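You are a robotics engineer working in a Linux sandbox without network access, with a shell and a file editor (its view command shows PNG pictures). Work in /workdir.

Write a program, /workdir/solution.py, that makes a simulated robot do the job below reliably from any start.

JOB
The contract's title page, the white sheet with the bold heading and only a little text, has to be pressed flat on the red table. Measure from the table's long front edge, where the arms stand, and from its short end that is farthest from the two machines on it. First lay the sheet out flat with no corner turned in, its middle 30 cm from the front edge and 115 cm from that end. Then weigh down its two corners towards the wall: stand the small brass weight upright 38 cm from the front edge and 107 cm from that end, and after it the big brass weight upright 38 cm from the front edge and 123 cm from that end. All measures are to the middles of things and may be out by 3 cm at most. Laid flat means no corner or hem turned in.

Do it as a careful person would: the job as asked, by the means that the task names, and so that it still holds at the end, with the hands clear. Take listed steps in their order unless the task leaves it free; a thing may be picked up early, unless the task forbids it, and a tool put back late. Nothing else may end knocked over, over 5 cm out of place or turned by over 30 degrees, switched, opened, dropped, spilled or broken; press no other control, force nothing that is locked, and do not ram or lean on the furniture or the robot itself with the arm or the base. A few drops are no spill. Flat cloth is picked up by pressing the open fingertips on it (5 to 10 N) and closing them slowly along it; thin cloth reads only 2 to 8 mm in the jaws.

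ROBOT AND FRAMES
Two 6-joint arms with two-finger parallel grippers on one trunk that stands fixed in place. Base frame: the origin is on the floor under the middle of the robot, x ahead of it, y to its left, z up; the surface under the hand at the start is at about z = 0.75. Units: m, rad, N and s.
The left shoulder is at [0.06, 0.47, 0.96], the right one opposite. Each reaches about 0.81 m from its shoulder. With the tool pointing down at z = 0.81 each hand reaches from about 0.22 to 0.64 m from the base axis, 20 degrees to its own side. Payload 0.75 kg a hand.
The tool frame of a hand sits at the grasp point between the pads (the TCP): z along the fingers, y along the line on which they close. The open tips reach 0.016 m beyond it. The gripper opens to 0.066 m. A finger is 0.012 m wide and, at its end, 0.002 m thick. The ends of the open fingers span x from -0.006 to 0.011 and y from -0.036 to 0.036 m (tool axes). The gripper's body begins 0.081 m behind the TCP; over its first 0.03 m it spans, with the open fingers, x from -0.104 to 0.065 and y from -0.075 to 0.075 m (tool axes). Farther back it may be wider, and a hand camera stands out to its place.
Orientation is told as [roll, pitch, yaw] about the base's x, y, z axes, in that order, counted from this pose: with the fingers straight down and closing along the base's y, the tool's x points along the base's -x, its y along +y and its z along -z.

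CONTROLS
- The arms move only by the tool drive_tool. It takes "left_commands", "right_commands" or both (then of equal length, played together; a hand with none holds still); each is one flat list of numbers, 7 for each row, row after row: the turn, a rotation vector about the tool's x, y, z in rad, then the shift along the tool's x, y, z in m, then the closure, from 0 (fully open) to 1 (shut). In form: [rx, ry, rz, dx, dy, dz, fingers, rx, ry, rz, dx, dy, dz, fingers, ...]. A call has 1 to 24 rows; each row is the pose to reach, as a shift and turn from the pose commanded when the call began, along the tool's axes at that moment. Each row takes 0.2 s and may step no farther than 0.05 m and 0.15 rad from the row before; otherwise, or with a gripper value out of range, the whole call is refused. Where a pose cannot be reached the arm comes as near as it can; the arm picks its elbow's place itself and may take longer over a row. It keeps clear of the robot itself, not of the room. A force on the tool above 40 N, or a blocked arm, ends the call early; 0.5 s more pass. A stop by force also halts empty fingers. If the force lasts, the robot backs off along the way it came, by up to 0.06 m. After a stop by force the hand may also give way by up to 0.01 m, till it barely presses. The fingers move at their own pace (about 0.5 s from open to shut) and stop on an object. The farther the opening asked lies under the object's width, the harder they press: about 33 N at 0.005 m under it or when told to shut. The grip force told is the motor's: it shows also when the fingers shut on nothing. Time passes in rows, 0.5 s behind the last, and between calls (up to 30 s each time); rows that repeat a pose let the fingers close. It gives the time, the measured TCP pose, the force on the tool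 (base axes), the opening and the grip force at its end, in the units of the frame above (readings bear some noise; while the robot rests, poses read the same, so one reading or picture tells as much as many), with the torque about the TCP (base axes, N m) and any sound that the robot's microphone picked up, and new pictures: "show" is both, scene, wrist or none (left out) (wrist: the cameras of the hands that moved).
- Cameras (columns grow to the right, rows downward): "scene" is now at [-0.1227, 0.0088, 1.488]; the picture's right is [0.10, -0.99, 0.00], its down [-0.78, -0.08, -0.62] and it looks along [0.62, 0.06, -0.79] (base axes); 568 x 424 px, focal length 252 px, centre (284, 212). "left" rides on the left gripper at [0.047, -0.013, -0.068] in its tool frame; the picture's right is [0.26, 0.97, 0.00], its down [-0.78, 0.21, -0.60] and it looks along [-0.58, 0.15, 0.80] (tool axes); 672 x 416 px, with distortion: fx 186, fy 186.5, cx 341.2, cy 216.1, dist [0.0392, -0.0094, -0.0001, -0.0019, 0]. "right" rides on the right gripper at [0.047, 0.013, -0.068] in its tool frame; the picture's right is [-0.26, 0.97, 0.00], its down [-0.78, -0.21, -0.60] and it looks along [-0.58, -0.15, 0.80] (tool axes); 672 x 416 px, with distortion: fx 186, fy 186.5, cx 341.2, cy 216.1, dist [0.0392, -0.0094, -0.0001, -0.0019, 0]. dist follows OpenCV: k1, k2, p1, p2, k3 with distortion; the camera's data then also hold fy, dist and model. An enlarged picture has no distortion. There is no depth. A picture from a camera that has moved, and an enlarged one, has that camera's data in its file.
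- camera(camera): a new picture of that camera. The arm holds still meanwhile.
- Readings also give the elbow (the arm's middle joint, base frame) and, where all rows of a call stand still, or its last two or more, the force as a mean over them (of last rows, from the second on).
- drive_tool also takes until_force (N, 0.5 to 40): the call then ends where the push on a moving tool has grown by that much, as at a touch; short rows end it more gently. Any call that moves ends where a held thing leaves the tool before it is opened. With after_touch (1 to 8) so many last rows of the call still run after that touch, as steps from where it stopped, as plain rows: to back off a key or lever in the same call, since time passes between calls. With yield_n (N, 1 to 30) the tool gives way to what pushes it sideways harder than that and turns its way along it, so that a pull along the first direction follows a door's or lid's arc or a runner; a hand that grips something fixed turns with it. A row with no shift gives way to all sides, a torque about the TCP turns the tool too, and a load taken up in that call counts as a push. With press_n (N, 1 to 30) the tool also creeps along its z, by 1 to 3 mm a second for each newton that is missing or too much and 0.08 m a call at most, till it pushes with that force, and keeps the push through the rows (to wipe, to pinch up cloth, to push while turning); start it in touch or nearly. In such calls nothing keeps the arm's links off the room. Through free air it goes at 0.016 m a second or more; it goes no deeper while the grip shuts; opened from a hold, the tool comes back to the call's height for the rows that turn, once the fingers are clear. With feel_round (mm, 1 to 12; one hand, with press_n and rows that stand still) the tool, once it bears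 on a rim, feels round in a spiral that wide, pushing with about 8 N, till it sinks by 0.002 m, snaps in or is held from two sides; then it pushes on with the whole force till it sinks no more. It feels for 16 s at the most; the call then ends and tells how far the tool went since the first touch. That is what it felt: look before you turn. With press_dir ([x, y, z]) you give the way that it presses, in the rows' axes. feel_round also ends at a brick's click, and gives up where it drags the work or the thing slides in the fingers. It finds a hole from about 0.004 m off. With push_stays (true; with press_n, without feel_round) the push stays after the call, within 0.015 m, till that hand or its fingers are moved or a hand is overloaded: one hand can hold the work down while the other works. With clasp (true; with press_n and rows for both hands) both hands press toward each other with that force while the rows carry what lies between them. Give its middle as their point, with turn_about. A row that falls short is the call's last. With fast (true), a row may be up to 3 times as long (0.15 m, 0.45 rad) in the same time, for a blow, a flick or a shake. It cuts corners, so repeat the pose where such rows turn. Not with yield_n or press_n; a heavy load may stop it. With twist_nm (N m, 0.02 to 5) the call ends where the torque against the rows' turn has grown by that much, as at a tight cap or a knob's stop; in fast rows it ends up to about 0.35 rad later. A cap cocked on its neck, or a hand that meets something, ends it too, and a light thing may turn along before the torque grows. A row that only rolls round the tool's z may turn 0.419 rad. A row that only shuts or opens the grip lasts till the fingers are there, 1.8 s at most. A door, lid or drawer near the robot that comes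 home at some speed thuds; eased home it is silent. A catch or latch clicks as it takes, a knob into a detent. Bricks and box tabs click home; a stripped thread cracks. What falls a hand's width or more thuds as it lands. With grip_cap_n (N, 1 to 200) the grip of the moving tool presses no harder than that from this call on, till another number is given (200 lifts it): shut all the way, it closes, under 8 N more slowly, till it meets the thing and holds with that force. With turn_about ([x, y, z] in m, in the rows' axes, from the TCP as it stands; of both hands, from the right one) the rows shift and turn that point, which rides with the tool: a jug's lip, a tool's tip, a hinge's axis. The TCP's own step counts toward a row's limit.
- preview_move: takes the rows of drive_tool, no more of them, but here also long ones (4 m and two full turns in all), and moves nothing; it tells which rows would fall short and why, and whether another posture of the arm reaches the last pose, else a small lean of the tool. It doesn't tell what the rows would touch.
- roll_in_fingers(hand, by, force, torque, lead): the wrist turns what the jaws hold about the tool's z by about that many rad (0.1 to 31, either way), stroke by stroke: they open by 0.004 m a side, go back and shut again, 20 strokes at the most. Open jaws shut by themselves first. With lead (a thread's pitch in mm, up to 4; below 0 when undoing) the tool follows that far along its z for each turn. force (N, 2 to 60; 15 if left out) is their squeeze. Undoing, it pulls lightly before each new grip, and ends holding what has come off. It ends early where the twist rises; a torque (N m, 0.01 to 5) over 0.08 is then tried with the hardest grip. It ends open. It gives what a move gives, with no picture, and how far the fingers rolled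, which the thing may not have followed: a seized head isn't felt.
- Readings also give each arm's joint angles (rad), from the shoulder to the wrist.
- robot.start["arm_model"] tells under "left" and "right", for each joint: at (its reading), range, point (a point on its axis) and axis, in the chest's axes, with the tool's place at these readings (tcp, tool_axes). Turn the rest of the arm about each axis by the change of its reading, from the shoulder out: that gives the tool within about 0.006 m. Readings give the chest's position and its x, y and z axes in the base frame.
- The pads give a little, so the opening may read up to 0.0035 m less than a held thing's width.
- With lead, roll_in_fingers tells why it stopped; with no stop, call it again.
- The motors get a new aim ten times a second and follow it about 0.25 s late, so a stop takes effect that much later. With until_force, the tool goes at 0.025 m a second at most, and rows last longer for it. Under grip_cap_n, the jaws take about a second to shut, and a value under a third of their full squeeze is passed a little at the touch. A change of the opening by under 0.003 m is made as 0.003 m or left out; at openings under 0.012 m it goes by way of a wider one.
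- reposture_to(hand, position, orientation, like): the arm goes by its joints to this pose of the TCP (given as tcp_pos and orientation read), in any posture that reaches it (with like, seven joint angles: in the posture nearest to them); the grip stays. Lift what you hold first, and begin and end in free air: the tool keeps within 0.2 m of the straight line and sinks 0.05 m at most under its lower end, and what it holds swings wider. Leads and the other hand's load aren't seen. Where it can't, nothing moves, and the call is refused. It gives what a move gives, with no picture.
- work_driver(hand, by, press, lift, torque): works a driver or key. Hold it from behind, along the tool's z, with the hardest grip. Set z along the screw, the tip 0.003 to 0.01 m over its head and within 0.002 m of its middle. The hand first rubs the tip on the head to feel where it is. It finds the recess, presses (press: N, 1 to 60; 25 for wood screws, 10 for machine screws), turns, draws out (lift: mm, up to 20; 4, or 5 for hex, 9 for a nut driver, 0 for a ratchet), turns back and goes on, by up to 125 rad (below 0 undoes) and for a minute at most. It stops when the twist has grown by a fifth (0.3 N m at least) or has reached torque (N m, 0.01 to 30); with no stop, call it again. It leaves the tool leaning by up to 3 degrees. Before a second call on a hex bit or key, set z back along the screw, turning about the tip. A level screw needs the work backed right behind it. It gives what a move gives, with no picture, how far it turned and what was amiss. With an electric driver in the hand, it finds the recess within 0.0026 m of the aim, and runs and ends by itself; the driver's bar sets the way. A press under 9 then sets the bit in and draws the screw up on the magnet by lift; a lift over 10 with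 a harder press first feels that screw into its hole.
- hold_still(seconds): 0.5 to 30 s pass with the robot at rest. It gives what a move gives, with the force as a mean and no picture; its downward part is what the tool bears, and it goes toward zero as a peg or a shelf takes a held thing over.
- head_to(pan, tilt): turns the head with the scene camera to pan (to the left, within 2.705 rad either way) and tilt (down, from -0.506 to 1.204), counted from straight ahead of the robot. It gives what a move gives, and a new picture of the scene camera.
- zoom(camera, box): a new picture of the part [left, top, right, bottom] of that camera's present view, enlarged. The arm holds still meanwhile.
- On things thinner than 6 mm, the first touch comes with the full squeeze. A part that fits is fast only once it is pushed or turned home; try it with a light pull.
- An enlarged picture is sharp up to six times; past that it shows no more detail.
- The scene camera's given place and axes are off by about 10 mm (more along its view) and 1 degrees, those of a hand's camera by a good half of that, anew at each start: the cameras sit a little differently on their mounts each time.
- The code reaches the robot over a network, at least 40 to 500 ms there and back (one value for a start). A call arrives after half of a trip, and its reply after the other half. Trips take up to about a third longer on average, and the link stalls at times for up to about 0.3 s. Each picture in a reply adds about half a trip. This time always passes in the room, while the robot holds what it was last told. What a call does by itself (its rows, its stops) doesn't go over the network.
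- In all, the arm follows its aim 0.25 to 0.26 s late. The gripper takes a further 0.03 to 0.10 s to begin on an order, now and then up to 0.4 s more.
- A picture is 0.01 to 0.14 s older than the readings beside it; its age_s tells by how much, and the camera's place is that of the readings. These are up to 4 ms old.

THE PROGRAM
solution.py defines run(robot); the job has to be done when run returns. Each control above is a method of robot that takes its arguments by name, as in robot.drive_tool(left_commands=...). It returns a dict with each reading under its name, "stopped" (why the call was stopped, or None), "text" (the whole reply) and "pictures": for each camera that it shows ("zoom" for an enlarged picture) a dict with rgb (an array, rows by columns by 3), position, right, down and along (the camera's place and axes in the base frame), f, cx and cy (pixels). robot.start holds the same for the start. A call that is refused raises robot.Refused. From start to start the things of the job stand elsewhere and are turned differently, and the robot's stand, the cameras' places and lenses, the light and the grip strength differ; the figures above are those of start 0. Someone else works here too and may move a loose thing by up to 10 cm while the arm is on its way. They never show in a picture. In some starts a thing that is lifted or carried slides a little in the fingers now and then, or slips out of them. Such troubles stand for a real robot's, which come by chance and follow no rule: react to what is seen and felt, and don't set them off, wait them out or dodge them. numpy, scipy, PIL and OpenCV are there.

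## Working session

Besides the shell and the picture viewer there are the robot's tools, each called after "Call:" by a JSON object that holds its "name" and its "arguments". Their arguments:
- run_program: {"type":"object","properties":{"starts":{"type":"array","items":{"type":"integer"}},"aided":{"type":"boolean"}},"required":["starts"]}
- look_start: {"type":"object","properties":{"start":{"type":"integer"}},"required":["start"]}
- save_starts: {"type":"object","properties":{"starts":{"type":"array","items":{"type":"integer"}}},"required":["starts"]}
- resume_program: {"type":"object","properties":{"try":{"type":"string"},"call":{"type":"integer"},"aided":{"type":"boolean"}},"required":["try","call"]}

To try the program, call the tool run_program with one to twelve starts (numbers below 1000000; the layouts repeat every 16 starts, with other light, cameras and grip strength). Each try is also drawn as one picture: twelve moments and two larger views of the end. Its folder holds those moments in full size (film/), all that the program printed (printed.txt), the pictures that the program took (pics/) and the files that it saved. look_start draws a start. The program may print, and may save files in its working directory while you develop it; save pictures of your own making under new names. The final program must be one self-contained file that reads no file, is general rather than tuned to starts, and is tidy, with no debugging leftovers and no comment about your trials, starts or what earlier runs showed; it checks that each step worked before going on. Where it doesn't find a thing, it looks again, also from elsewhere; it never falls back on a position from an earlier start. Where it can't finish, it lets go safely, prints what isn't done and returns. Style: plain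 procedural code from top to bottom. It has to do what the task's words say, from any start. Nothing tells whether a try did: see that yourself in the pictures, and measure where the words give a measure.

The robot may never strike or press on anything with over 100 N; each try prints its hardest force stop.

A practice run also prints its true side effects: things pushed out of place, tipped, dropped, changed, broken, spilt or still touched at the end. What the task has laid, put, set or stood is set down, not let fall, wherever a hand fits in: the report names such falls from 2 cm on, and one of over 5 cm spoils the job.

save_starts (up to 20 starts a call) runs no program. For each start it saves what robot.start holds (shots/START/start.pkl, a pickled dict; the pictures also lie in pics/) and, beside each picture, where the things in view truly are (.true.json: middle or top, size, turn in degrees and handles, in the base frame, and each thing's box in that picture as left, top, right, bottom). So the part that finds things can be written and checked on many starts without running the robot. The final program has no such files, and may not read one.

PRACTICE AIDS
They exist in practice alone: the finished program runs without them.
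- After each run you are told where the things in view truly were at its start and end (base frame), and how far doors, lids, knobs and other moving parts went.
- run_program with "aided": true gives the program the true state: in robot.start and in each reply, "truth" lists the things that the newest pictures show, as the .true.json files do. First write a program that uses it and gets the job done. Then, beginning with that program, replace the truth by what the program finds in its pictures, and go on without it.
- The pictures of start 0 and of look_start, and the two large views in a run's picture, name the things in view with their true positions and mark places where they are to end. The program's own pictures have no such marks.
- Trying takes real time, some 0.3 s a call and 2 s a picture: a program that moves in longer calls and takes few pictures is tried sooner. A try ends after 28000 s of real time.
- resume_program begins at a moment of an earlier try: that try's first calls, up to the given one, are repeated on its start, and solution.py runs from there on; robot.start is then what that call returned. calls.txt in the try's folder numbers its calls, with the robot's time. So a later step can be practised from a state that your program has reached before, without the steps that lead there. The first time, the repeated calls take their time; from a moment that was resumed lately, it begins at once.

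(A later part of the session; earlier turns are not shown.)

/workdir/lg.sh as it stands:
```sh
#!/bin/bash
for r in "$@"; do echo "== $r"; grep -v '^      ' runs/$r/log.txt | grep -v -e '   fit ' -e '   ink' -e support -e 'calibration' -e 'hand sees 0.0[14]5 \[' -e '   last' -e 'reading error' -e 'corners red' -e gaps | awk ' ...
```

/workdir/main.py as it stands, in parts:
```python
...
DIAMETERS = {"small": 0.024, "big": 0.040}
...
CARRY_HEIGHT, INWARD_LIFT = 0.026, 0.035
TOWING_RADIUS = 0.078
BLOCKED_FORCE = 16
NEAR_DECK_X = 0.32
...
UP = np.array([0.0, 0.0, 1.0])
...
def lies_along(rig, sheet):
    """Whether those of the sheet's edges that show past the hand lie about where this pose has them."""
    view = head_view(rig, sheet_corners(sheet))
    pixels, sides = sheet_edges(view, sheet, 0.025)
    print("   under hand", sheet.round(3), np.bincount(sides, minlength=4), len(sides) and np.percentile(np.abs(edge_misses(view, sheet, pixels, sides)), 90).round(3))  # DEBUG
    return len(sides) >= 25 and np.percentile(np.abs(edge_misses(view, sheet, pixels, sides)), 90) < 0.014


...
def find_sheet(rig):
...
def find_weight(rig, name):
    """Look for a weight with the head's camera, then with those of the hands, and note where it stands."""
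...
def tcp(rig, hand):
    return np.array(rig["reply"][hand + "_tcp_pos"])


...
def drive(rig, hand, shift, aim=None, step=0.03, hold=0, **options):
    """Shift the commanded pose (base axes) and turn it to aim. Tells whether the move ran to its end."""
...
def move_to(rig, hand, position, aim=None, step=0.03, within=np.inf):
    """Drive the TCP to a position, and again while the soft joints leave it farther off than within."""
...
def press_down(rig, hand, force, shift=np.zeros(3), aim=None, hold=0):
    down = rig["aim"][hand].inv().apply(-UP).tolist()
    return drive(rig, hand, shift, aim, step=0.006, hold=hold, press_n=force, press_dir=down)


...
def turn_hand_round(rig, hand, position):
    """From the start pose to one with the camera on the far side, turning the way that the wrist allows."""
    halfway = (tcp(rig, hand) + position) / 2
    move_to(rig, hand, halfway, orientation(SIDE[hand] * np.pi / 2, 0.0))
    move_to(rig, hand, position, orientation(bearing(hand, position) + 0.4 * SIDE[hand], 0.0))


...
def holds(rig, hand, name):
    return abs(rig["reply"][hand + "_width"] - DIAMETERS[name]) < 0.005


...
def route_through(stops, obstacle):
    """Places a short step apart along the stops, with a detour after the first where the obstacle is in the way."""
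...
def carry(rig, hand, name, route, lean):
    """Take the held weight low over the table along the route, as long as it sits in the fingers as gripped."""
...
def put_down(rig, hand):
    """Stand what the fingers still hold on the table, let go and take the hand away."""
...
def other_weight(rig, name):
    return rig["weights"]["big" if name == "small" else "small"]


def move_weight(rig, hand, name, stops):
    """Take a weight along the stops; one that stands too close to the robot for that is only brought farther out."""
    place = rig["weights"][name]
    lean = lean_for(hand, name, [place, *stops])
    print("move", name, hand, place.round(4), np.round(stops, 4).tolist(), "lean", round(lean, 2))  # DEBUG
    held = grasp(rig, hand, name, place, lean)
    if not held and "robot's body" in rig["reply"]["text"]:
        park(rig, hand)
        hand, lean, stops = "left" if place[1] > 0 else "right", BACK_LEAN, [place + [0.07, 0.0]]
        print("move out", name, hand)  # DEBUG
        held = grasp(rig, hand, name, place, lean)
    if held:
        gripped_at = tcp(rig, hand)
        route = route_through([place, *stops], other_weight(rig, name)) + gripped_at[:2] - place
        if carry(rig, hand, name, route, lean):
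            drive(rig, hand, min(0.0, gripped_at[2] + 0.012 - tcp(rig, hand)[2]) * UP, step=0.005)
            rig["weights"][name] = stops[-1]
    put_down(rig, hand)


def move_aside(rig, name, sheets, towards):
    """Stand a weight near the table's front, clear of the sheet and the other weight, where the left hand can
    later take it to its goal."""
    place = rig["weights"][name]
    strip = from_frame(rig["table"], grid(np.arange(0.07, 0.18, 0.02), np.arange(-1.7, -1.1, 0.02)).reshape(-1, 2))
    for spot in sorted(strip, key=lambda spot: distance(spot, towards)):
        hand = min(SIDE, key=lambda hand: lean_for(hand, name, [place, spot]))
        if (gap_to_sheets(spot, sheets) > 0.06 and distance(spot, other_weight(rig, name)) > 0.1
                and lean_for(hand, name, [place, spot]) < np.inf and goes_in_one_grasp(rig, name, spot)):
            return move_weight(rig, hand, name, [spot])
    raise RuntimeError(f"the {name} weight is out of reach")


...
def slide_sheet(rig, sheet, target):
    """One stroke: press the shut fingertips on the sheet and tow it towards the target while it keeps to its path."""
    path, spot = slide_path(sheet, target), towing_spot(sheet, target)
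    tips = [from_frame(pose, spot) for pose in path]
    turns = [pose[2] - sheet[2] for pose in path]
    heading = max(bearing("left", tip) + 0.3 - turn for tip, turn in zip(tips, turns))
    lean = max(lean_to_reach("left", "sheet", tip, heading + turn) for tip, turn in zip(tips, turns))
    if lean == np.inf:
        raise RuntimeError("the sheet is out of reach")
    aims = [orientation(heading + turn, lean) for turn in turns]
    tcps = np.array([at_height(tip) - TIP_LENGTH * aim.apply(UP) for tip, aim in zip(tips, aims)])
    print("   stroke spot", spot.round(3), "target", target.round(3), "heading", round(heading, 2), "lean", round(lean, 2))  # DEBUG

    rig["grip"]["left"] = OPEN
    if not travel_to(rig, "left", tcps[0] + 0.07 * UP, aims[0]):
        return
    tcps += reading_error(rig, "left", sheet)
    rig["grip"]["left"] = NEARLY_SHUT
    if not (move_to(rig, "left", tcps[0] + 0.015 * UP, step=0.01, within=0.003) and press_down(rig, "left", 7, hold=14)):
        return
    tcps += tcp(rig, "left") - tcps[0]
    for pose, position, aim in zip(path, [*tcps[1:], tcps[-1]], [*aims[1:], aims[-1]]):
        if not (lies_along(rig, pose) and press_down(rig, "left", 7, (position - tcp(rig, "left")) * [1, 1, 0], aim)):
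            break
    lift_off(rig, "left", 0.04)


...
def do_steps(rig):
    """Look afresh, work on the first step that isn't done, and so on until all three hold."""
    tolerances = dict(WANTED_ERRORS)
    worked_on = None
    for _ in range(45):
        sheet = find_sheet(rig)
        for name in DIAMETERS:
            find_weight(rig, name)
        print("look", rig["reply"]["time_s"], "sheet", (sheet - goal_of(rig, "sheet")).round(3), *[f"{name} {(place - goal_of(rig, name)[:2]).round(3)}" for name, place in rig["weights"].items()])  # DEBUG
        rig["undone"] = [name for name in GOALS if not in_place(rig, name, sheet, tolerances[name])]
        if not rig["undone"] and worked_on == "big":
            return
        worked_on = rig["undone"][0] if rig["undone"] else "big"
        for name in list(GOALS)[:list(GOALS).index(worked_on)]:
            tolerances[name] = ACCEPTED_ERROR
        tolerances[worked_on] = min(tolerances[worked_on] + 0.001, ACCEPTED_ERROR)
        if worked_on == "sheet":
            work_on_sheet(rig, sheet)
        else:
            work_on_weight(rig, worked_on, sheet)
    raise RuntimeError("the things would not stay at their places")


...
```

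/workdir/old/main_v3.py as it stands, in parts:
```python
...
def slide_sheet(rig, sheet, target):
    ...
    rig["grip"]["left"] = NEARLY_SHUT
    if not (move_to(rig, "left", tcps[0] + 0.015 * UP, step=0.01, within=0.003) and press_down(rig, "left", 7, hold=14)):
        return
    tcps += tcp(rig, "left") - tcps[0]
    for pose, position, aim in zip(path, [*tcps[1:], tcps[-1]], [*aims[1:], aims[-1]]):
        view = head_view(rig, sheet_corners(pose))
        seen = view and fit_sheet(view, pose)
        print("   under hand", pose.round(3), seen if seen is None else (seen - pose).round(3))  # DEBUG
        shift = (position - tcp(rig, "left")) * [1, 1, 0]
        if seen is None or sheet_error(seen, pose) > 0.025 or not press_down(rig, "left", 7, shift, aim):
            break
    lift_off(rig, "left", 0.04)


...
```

View /workdir/runs/029_start111/film.png

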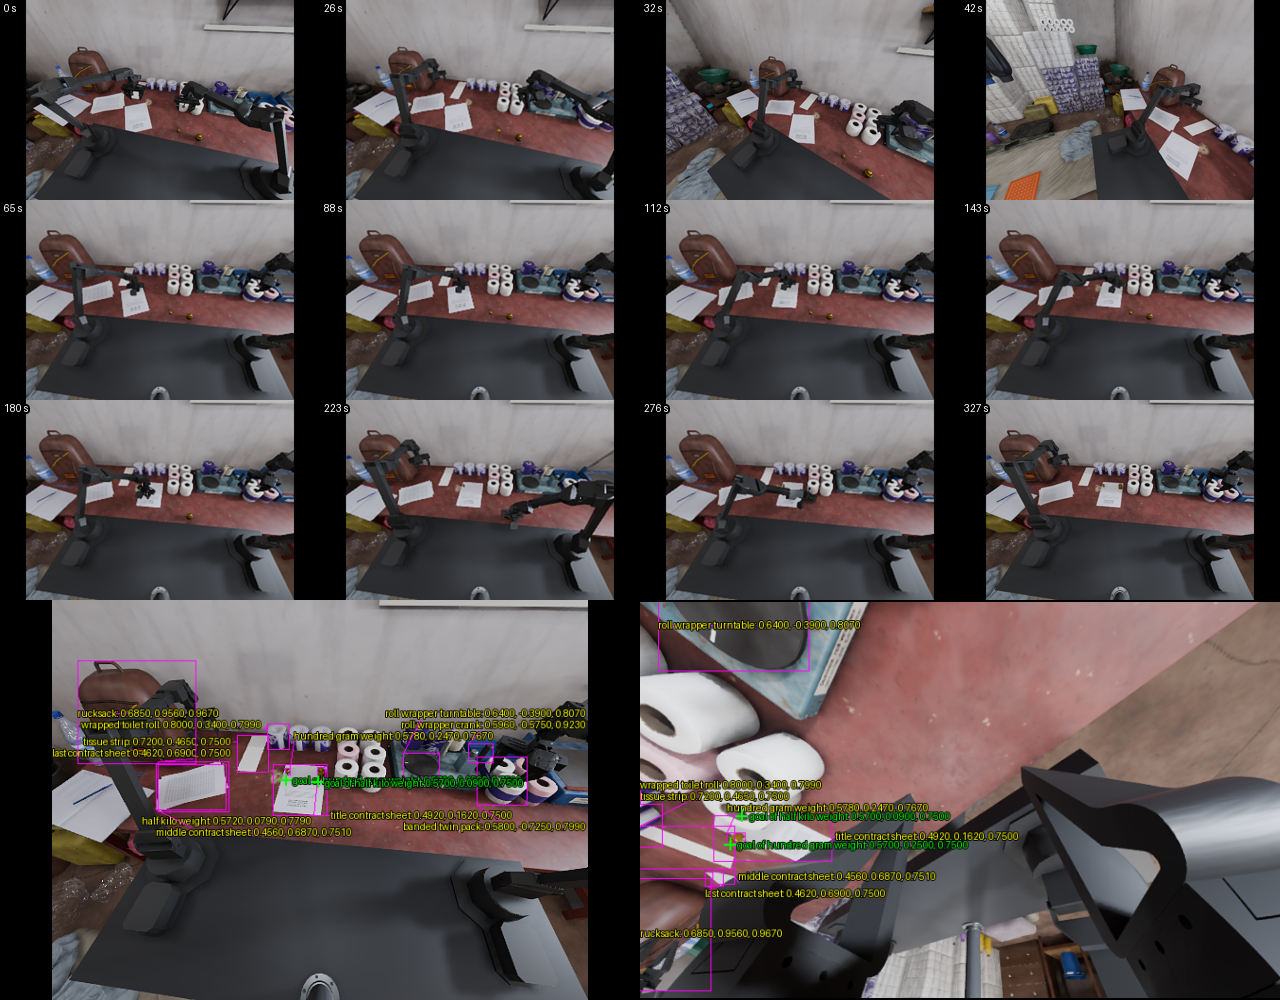

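```bash
cd /workdir && ./lg.sh 029_start106 029_start108 | grep -v -e "under hand" -e "stroke spot" | cut -c1-200; grep -B6 -A3 '!!' runs/029_start106/log.txt | cut -c1-170
```

```text
== 029_start106
table [1.883e-01 1.319e+00 1.000e-04]
look 43.9 sheet [-0.13   0.171  0.488] small [-0.29  -0.207] big [-0.305 -0.249]
look 80.3 sheet [-0.008  0.036 -0.013] small [-0.288 -0.207] big [-0.306 -0.249]
look 105.0 sheet [ 0.001 -0.003  0.004] small [-0.29  -0.207] big [-0.305 -0.249]
move small left [0.2782 0.0419] [[0.4485, 0.249], [0.5685, 0.2491]] lean 0.03
   hand sees 0.0 [-0.001   0.0009]
0.68 0.68 
   !! stopped in row 5 (left hand): the held thing left the tool; the commanded pose is now the measured one []
look 141.1 sheet [ 0.001 -0.003  0.004] small [-0.27  -0.171] big [-0.306 -0.249]
move small left [0.2982 0.0777] [[0.4485, 0.249], [0.5685, 0.2491]] lean 0.03
   hand sees 0.0 [-0.002   0.0019]
0.58 0.58 0.27 
look 180.9 sheet [ 0.003 -0.004  0.03 ] small [-0.233 -0.134] big [-0.306 -0.249]
move small left [0.3351 0.1147] [[0.4485, 0.249], [0.5685, 0.2491]] lean 0.03
   hand sees 0.0 [-0.0015  0.0021]
0.74 0.72 0.73 0.71 0.69 0.69 0.68 0.69 0.69 0.67 0.67 0.68 
look 233.2 sheet [ 0.003 -0.004  0.03 ] small [ 0.001 -0.007] big [-0.306 -0.248]
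move big right [ 0.2623 -0.1594] [[0.3585, -0.021]] lean 0.2
   hand sees 0.0 [-0.001  -0.0009]
0.96 0.97 0.98 0.97 0.91 0.91 0.9 
look 279.0 sheet [ 0.003 -0.004  0.029] small [-0.    -0.006] big [-0.207 -0.106]
move big left [ 0.3614 -0.017 ] [[0.4485, 0.089], [0.5685, 0.0891]] lean 0.74
   hand sees 0.0 [-0.0016  0.0015]
0.88 0.89 0.89 
   !! stopped in row 4 (left hand): the held thing left the tool; the commanded pose is now the measured one []
look 323.9 sheet [ 0.003 -0.004  0.026] small [ 0.003 -0.006] big [-0.164 -0.049]
move big left [0.4048 0.0399] [[0.4485, 0.089], [0.5685, 0.0891]] lean 0.74
   hand sees 0.0 [-0.0013  0.0024]
0.99 0.98 0.97 0.97 0.98 0.98 0.98 0.97 0.97 
look 375.9 sheet [ 0.003 -0.004  0.027] small [ 0.001 -0.005] big [-0.006 -0.   ]
Done: the title page lies at its place under both weights.
== 029_start108
table [1.875e-01 1.369e+00 3.000e-04]
look 55.0 sheet [-0.13   0.171  0.488] small [-0.331 -0.187] big [-0.339 -0.465]
look 84.6 sheet [-0.072  0.11   0.423] small [-0.331 -0.187] big [-0.339 -0.464]
look 115.4 sheet [-0.009  0.034  0.014] small [-0.332 -0.187] big [-0.338 -0.465]
look 141.1 sheet [-0.004 -0.005  0.071] small [-0.331 -0.187] big [-0.338 -0.465]
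look 164.3 sheet [ 0.001  0.001 -0.029] small [-0.33  -0.187] big [-0.338 -0.465]
move small left [0.2376 0.1122] [[0.4478, 0.2991], [0.5678, 0.2991]] lean 0.0
   hand sees 0.045 None
look 180.7 sheet [ 0.001  0.001 -0.029] small [-0.335 -0.11 ] big [-0.338 -0.465]
move small left [0.2325 0.1893] [[0.4478, 0.2991], [0.5678, 0.2991]] lean 0.0
   hand sees 0.0 [-0.0021 -0.0012]
0.5 
look 219.3 sheet [ 0.001  0.001 -0.029] small [-0.325 -0.127] big [-0.338 -0.465]
move small left [0.2431 0.172 ] [[0.4478, 0.2991], [0.5678, 0.2991]] lean 0.0
   hand sees 0.0 [-0.0026 -0.0006]
0.89 0.89 0.88 0.87 0.81 0.82 0.81 0.8 0.78 0.77 0.76 0.78 0.77 0.74 
look 280.4 sheet [ 0.001  0.001 -0.029] small [ 0.003 -0.003] big [-0.338 -0.465]
move big right [ 0.2298 -0.3256] [[0.3579, 0.049]] lean 0.2
   hand sees 0.0 [-0.0006  0.0003]
0.98 0.98 0.98 0.98 0.98 0.98 0.98 0.98 0.98 0.98 0.92 0.91 0.91 0.91 0.91 
look 344.4 sheet [ 0.001  0.001 -0.029] small [ 0.004 -0.001] big [-0.206 -0.081]
move big left [0.3617 0.0585] [[0.4479, 0.1391], [0.5679, 0.1391]] lean 0.61
   hand sees 0.0 [-0.0008 -0.0025]
0.98 0.99 0.97 0.95 0.94 0.95 0.94 0.94 0.94 
look 400.7 sheet [ 0.001  0.001 -0.028] small [ 0.005 -0.003] big [ 0.003 -0.004]
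Done: the title page lies at its place under both weights.
      left 125.8 [ 0.004 -0.008  0.026] [0.2742, 0.0282, 0.7787] [0.012, 0.044, 3.141] [8.2, -18.8, -5.1] 0.0237 
      left 127.2 [ 0.003 -0.006  0.019] [0.2772, 0.0232, 0.7949] [0.04, 0.061, -3.14] [5.5, -7.9, -8.0] 0.0225 
   iou 0.68 2340 [0.2772 0.0232 0.7949] 0.0225
      left 128.9 [0.015 0.03  0.003] [0.2912, 0.05, 0.8008] [-0.029, 0.025, 3.14] [4.6, -11.4, -8.7] 0.0225 
   iou 0.68 2340 [0.2912 0.05   0.8008] 0.0225
      left 130.9 [ 0.02   0.027 -0.003] [0.3069, 0.0712, 0.8006] [-0.031, 0.021, 3.138] [-3.1, 3.9, -1.2] 0.0 
   !! stopped in row 5 (left hand): the held thing left the tool; the commanded pose is now the measured one []
      left 132.7 [0. 0. 0.] [0.3068, 0.0714, 0.8009] [-0.033, 0.021, 3.138] [-5.1, 8.1, -0.8] 0.0657 
      left 135.1 [ 0.007 -0.012  0.051] [0.313, 0.0616, 0.8396] [0.038, 0.063, -3.14] [3.5, -7.0, -6.2] 0.0657 
      left 136.1 [ 0.001 -0.002  0.011] [0.3142, 0.0593, 0.8503] [0.057, 0.075, -3.138] [4.2, -4.2, -7.3] 0.0657 
--
   iou 0.88 7927 [ 0.352  -0.0376  0.798 ] 0.0382
      left 304.2 [0.014 0.031 0.003] [0.3654, -0.0133, 0.806] [-0.019, 0.703, 2.428] [6.8, -15.2, -16.5] 0.0382 
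   iou 0.89 7927 [ 0.3654 -0.0133  0.806 ] 0.0382
      left 305.9 [ 0.018  0.028 -0.005] [0.3832, 0.0163, 0.802] [-0.017, 0.702, 2.478] [8.9, -16.5, -13.9] 0.0382 
   iou 0.89 7927 [0.3832 0.0163 0.802 ] 0.0382
      left 308.1 [ 0.017  0.02  -0.001] [0.4, 0.0289, 0.8142] [-0.014, 0.724, 2.515] [-2.1, 3.1, 0.6] 0.0162 
   !! stopped in row 4 (left hand): the held thing left the tool; the commanded pose is now the measured one []
      left 312.5 [0. 0. 0.] [0.4019, 0.0254, 0.8132] [-0.009, 0.745, 2.518] [-5.6, 8.7, 12.3] 0.016 5
      left 313.3 [0.    0.    0.003] [0.4015, 0.0252, 0.813] [-0.009, 0.743, 2.517] [-3.8, 4.2, 6.5] 0.016 
      left 315.1 [0. 0. 0.] [0.4015, 0.0259, 0.8103] [-0.003, 0.742, 2.529] [-1.4, 0.0, 3.2] 0.0657 
```

```bash
cd /workdir && python3 - <<'P'
s=open('main.py').read()
s=s.replace('''        sheet = find_sheet(rig)
        for name in DIAMETERS:
            find_weight(rig, name)
        print("look"''','''        for name in DIAMETERS:
            find_weight(rig, name)
        sheet = find_sheet(rig)
        print("look"''')
old=s[s.index('    if held:\n        gripped_at'):s.index('def move_aside(')]
new='''    gripped_at = tcp(rig, hand)
    route = route_through([place, *stops], other_weight(rig, name)) + gripped_at[:2] - place
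    if not held:
        print(f"The {name} weight could not be grasped where it was seen; looking again.")
    elif not carry(rig, hand, name, route, lean):
        print(f"The {name} weight {'was halted' if holds(rig, hand, name) and rig['reply']['stopped'] else 'slipped'} on its way; taking it anew.")
    else:
        drive(rig, hand, min(0.0, gripped_at[2] + 0.012 - tcp(rig, hand)[2]) * UP, step=0.005)
        rig["weights"][name] = stops[-1]
    put_down(rig, hand)


'''
new=new.replace('''f"The {name} weight {'was halted' if holds(rig, hand, name) and rig['reply']['stopped'] else 'slipped'} on its way; taking it anew."''',
 '''f"Setting the {name} weight down to take it anew: {rig['reply']['stopped'] or 'it shifted or is held up'}."''')
s=s.replace(old,new)
s=s.replace('"""From the start pose to one with the camera on the far side, turning the way that the wrist allows."""',
            '"""Bring the hand\'s camera round to the far side of the fingers, turning the way that the wrist allows."""')
open('main.py','w').write(s)
P
cat > final.sh <<'P'
#!/bin/bash
grep -v '# DEBUG$' /workdir/main.py > /workdir/solution.py
P
chmod +x final.sh && ./final.sh && python3 - <<'P'
import ast,re,sys
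sys.path.insert(0,'/workdir')
src=open('/workdir/solution.py').read()
import solution
t=ast.parse(src)
names=[n.id for n in ast.walk(t) if isinstance(n,ast.Name) and isinstance(n.ctx,ast.Load)]
defs=[n.name for n in t.body if isinstance(n,ast.FunctionDef)]+[x.id for n in t.body if isinstance(n,ast.Assign) for tt in n.targets for x in ast.walk(tt) if isinstance(x,ast.Name)]
print('unused',[d for d in defs if d not in names])
print('long',[(i+1,len(l)) for i,l in enumerate(src.split('\n')) if len(l)>120])
print('lines',src.count('\n'), 'open(' in src, re.findall(r'print\(.*',src))
# unused args / locals
for f in ast.walk(t):
    if isinstance(f,ast.FunctionDef):
        loads={n.id for n in ast.walk(f) if isinstance(n,ast.Name) and isinstance(n.ctx,ast.Load)}
        st={n.id for n in ast.walk(f) if isinstance(n,ast.Name) and isinstance(n.ctx,ast.Store)}|{a.arg for a in f.args.args}
        if st-loads-{'_'}: print(f.name,st-loads)
P
sed -n '/^# -* the weights/,/^# -* the sheet/p' solution.py
```

```text
unused ['run']
long [(724, 122), (793, 121)]
lines 881 False ['print(f"The {name} weight could not be grasped where it was seen; looking again.")', 'print(f"Setting the {name} weight down to take it anew: {rig[\'reply\'][\'stopped\'] or \'it shifted or is held up\'}.")', 'print("Done: the title page lies at its place under both weights.")', 'print(f"Gave up: {trouble}. Not done: {\', \'.join(STEPS[name] for name in rig[\'undone\']) or \'the last check\'}.")']
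# ---------------------------------------------------------------- the weights

def holds(rig, hand, name):
    return abs(rig["reply"][hand + "_width"] - DIAMETERS[name]) < 0.005


def outline_in_fingers(rig, hand):
    """The pixels that the weight between the fingers covers in the hand's camera."""
    picture = rig["robot"].camera(camera=hand)["pictures"][hand]
    middle = {"rgb": picture["rgb"][120:320, 260:420]}
    outline = np.zeros(middle["rgb"].shape[:2], np.uint8)
    for patch in brass_patches(middle)[0][:1]:
        cv2.fillConvexPoly(outline, cv2.convexHull(np.int32(np.argwhere(patch)[:, ::-1])), 1)
    return outline > 0


def grasp(rig, hand, name, place, lean):
    """Steer the open fingers round the weight by the hand's camera and shut them. Tells whether they hold it."""
    rig["grip"][hand] = OPEN
    if not travel_to(rig, hand, at_height(place, GRIP_Z[name] + 0.07), orientation(heading_at(hand, place), lean)):
        return False
    for height in (0.045, 0.045, 0.015, 0.0):
        place = look_down_at_weight(rig, hand, name, place, 0.04, HAND_VIEW_MIDDLE)
        if place is None or not move_to(rig, hand, at_height(place, GRIP_Z[name] + height), step=0.01, within=0.004):
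            return False
    set_grip(rig, hand, SHUT)
    return holds(rig, hand, name)


def route_through(stops, obstacle):
    """Places a short step apart along the stops, with a detour after the first where the obstacle is in the way."""
    routes = []
    for detour in [[]] + [[obstacle + 0.1 * turn2(angle)[:, 0]] for angle in (0.0, 0.8, -0.8, 1.5, -1.5)]:
        route = [stops[0]]
        for stop in [*detour, *stops[1:]]:
            route.extend(np.linspace(route[-1], stop, int(np.ceil(distance(route[-1], stop) / 0.03)) + 1)[1:])
        routes.append(np.array(route))
    return max(routes, key=lambda route: min(distance(route, obstacle).min(), 0.065))


def carry(rig, hand, name, route, lean):
    """Take the held weight low over the table along the route, as long as it sits in the fingers as gripped."""
    as_gripped = outline_in_fingers(rig, hand)

    def sits_fast():
        outline = outline_in_fingers(rig, hand)
        return holds(rig, hand, name) and np.sum(outline & as_gripped) >= 0.53 * np.sum(outline | as_gripped)

    standing = tcp(rig, hand)[2]
    if distance(route[-1], SHOULDERS[hand]) > distance(route[0], SHOULDERS[hand]) + 0.01:
        lift_off(rig, hand, CARRY_HEIGHT)
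    else:
        lift_off(rig, hand, INWARD_LIFT, joints=["shoulder"])
    for place in route[1:]:
        z, aim = tcp(rig, hand)[2], None
        if z > standing + 0.005:
            z, aim = min(standing + CARRY_HEIGHT, z + 0.006), orientation(heading_at(hand, place), lean)
        if not (sits_fast() and move_to(rig, hand, at_height(place, z), aim, step=0.008)):
            return False
    return sits_fast()


def put_down(rig, hand):
    """Stand what the fingers still hold on the table, let go and take the hand away."""
    if rig["grip"][hand] == SHUT:
        if rig["reply"][hand + "_width"] > 0.004:
            press_down(rig, hand, 5, hold=18)
            drive(rig, hand, 0.003 * UP)
        set_grip(rig, hand, OPEN)
        lift_off(rig, hand, 0.05)
    park(rig, hand)


def lean_for(hand, name, places):
    """The lean with which one grasp reaches all these places; infinite if the table or the deck leaves no room."""
    most = MOST_LEAN_NEAR_DECK if min(place[0] for place in places) < NEAR_DECK_X else MOST_LEAN
    return max(lean_to_reach(hand, name, place, heading_at(hand, place), most) for place in places)


def other_weight(rig, name):
    return rig["weights"]["big" if name == "small" else "small"]


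def move_weight(rig, hand, name, stops):
    """Take a weight along the stops; one that stands too close to the robot for that is only brought farther out."""
    place = rig["weights"][name]
    lean = lean_for(hand, name, [place, *stops])
    held = grasp(rig, hand, name, place, lean)
    if not held and "robot's body" in rig["reply"]["text"]:
        park(rig, hand)
        hand, lean, stops = "left" if place[1] > 0 else "right", BACK_LEAN, [place + [0.07, 0.0]]
        held = grasp(rig, hand, name, place, lean)
    gripped_at = tcp(rig, hand)
    route = route_through([place, *stops], other_weight(rig, name)) + gripped_at[:2] - place
    if not held:
        print(f"The {name} weight could not be grasped where it was seen; looking again.")
    elif not carry(rig, hand, name, route, lean):
        print(f"Setting the {name} weight down to take it anew: {rig['reply']['stopped'] or 'it shifted or is held up'}.")
    else:
        drive(rig, hand, min(0.0, gripped_at[2] + 0.012 - tcp(rig, hand)[2]) * UP, step=0.005)
        rig["weights"][name] = stops[-1]
    put_down(rig, hand)


def move_aside(rig, name, sheets, towards):
    """Stand a weight near the table's front, clear of the sheet and the other weight, where the left hand can
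    later take it to its goal."""
    place = rig["weights"][name]
    strip = from_frame(rig["table"], grid(np.arange(0.07, 0.18, 0.02), np.arange(-1.7, -1.1, 0.02)).reshape(-1, 2))
    for spot in sorted(strip, key=lambda spot: distance(spot, towards)):
        hand = min(SIDE, key=lambda hand: lean_for(hand, name, [place, spot]))
        if (gap_to_sheets(spot, sheets) > 0.06 and distance(spot, other_weight(rig, name)) > 0.1
                and lean_for(hand, name, [place, spot]) < np.inf and goes_in_one_grasp(rig, name, spot)):
            return move_weight(rig, hand, name, [spot])
    raise RuntimeError(f"the {name} weight is out of reach")


def goes_in_one_grasp(rig, name, place):
    return place[1] > HANDOVER_Y and lean_for("left", name, [place, goal_of(rig, name)]) < np.inf


def work_on_weight(rig, name, sheet):
    """Take a weight to its goal, or to a spot beside the sheet where one grasp can't reach both ends."""
    place, goal = rig["weights"][name], goal_of(rig, name)
    if goes_in_one_grasp(rig, name, place):
        run_up = [] if distance(place, goal) < 0.15 else [from_frame(goal, [-0.12, 0.0])]
        move_weight(rig, "left", name, [*run_up, goal[:2]])
    else:
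        move_aside(rig, name, [sheet], goal)


# ---------------------------------------------------------------- the sheet
```

```bash
cd /workdir && python3 - <<'P'
s=open('main.py').read()
s=s.replace('''        print(f"Setting the {name} weight down to take it anew: {rig['reply']['stopped'] or 'it shifted or is held up'}.")
''','''        reason = rig["reply"]["stopped"] or "it shifted in the fingers or the arm fell short"
        print(f"Setting the {name} weight down to take it anew: {reason}.")
''')
s=s.replace('''    if not (move_to(rig, "left", tcps[0] + 0.015 * UP, step=0.01, within=0.003) and press_down(rig, "left", 7, hold=14)):
        return
''','''    lined_up = move_to(rig, "left", tcps[0] + 0.015 * UP, step=0.01, within=0.003)
    if not (lined_up and press_down(rig, "left", TOWING_FORCE, hold=14)):
        return
''')
s=s.replace('''        if not (lies_along(rig, pose) and press_down(rig, "left", 7, (position - tcp(rig, "left")) * [1, 1, 0], aim)):
''','''        shift = (position - tcp(rig, "left")) * [1, 1, 0]
        if not (lies_along(rig, pose) and press_down(rig, "left", TOWING_FORCE, shift, aim)):
''')
s=s.replace('TOWING_RADIUS = 0.078\n','TOWING_RADIUS, TOWING_FORCE = 0.078, 7\n')
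open('main.py','w').write(s)
P
./final.sh && python3 -c "import solution" && awk 'length>120' solution.py; grep -n -i -E "debug|trial|start[s ]|run [0-9]" solution.py; cp main.py old/main_v10.py; md5sum solution.py
```

```text
86aec03372dfabb3574740de6735e644  solution.py
```

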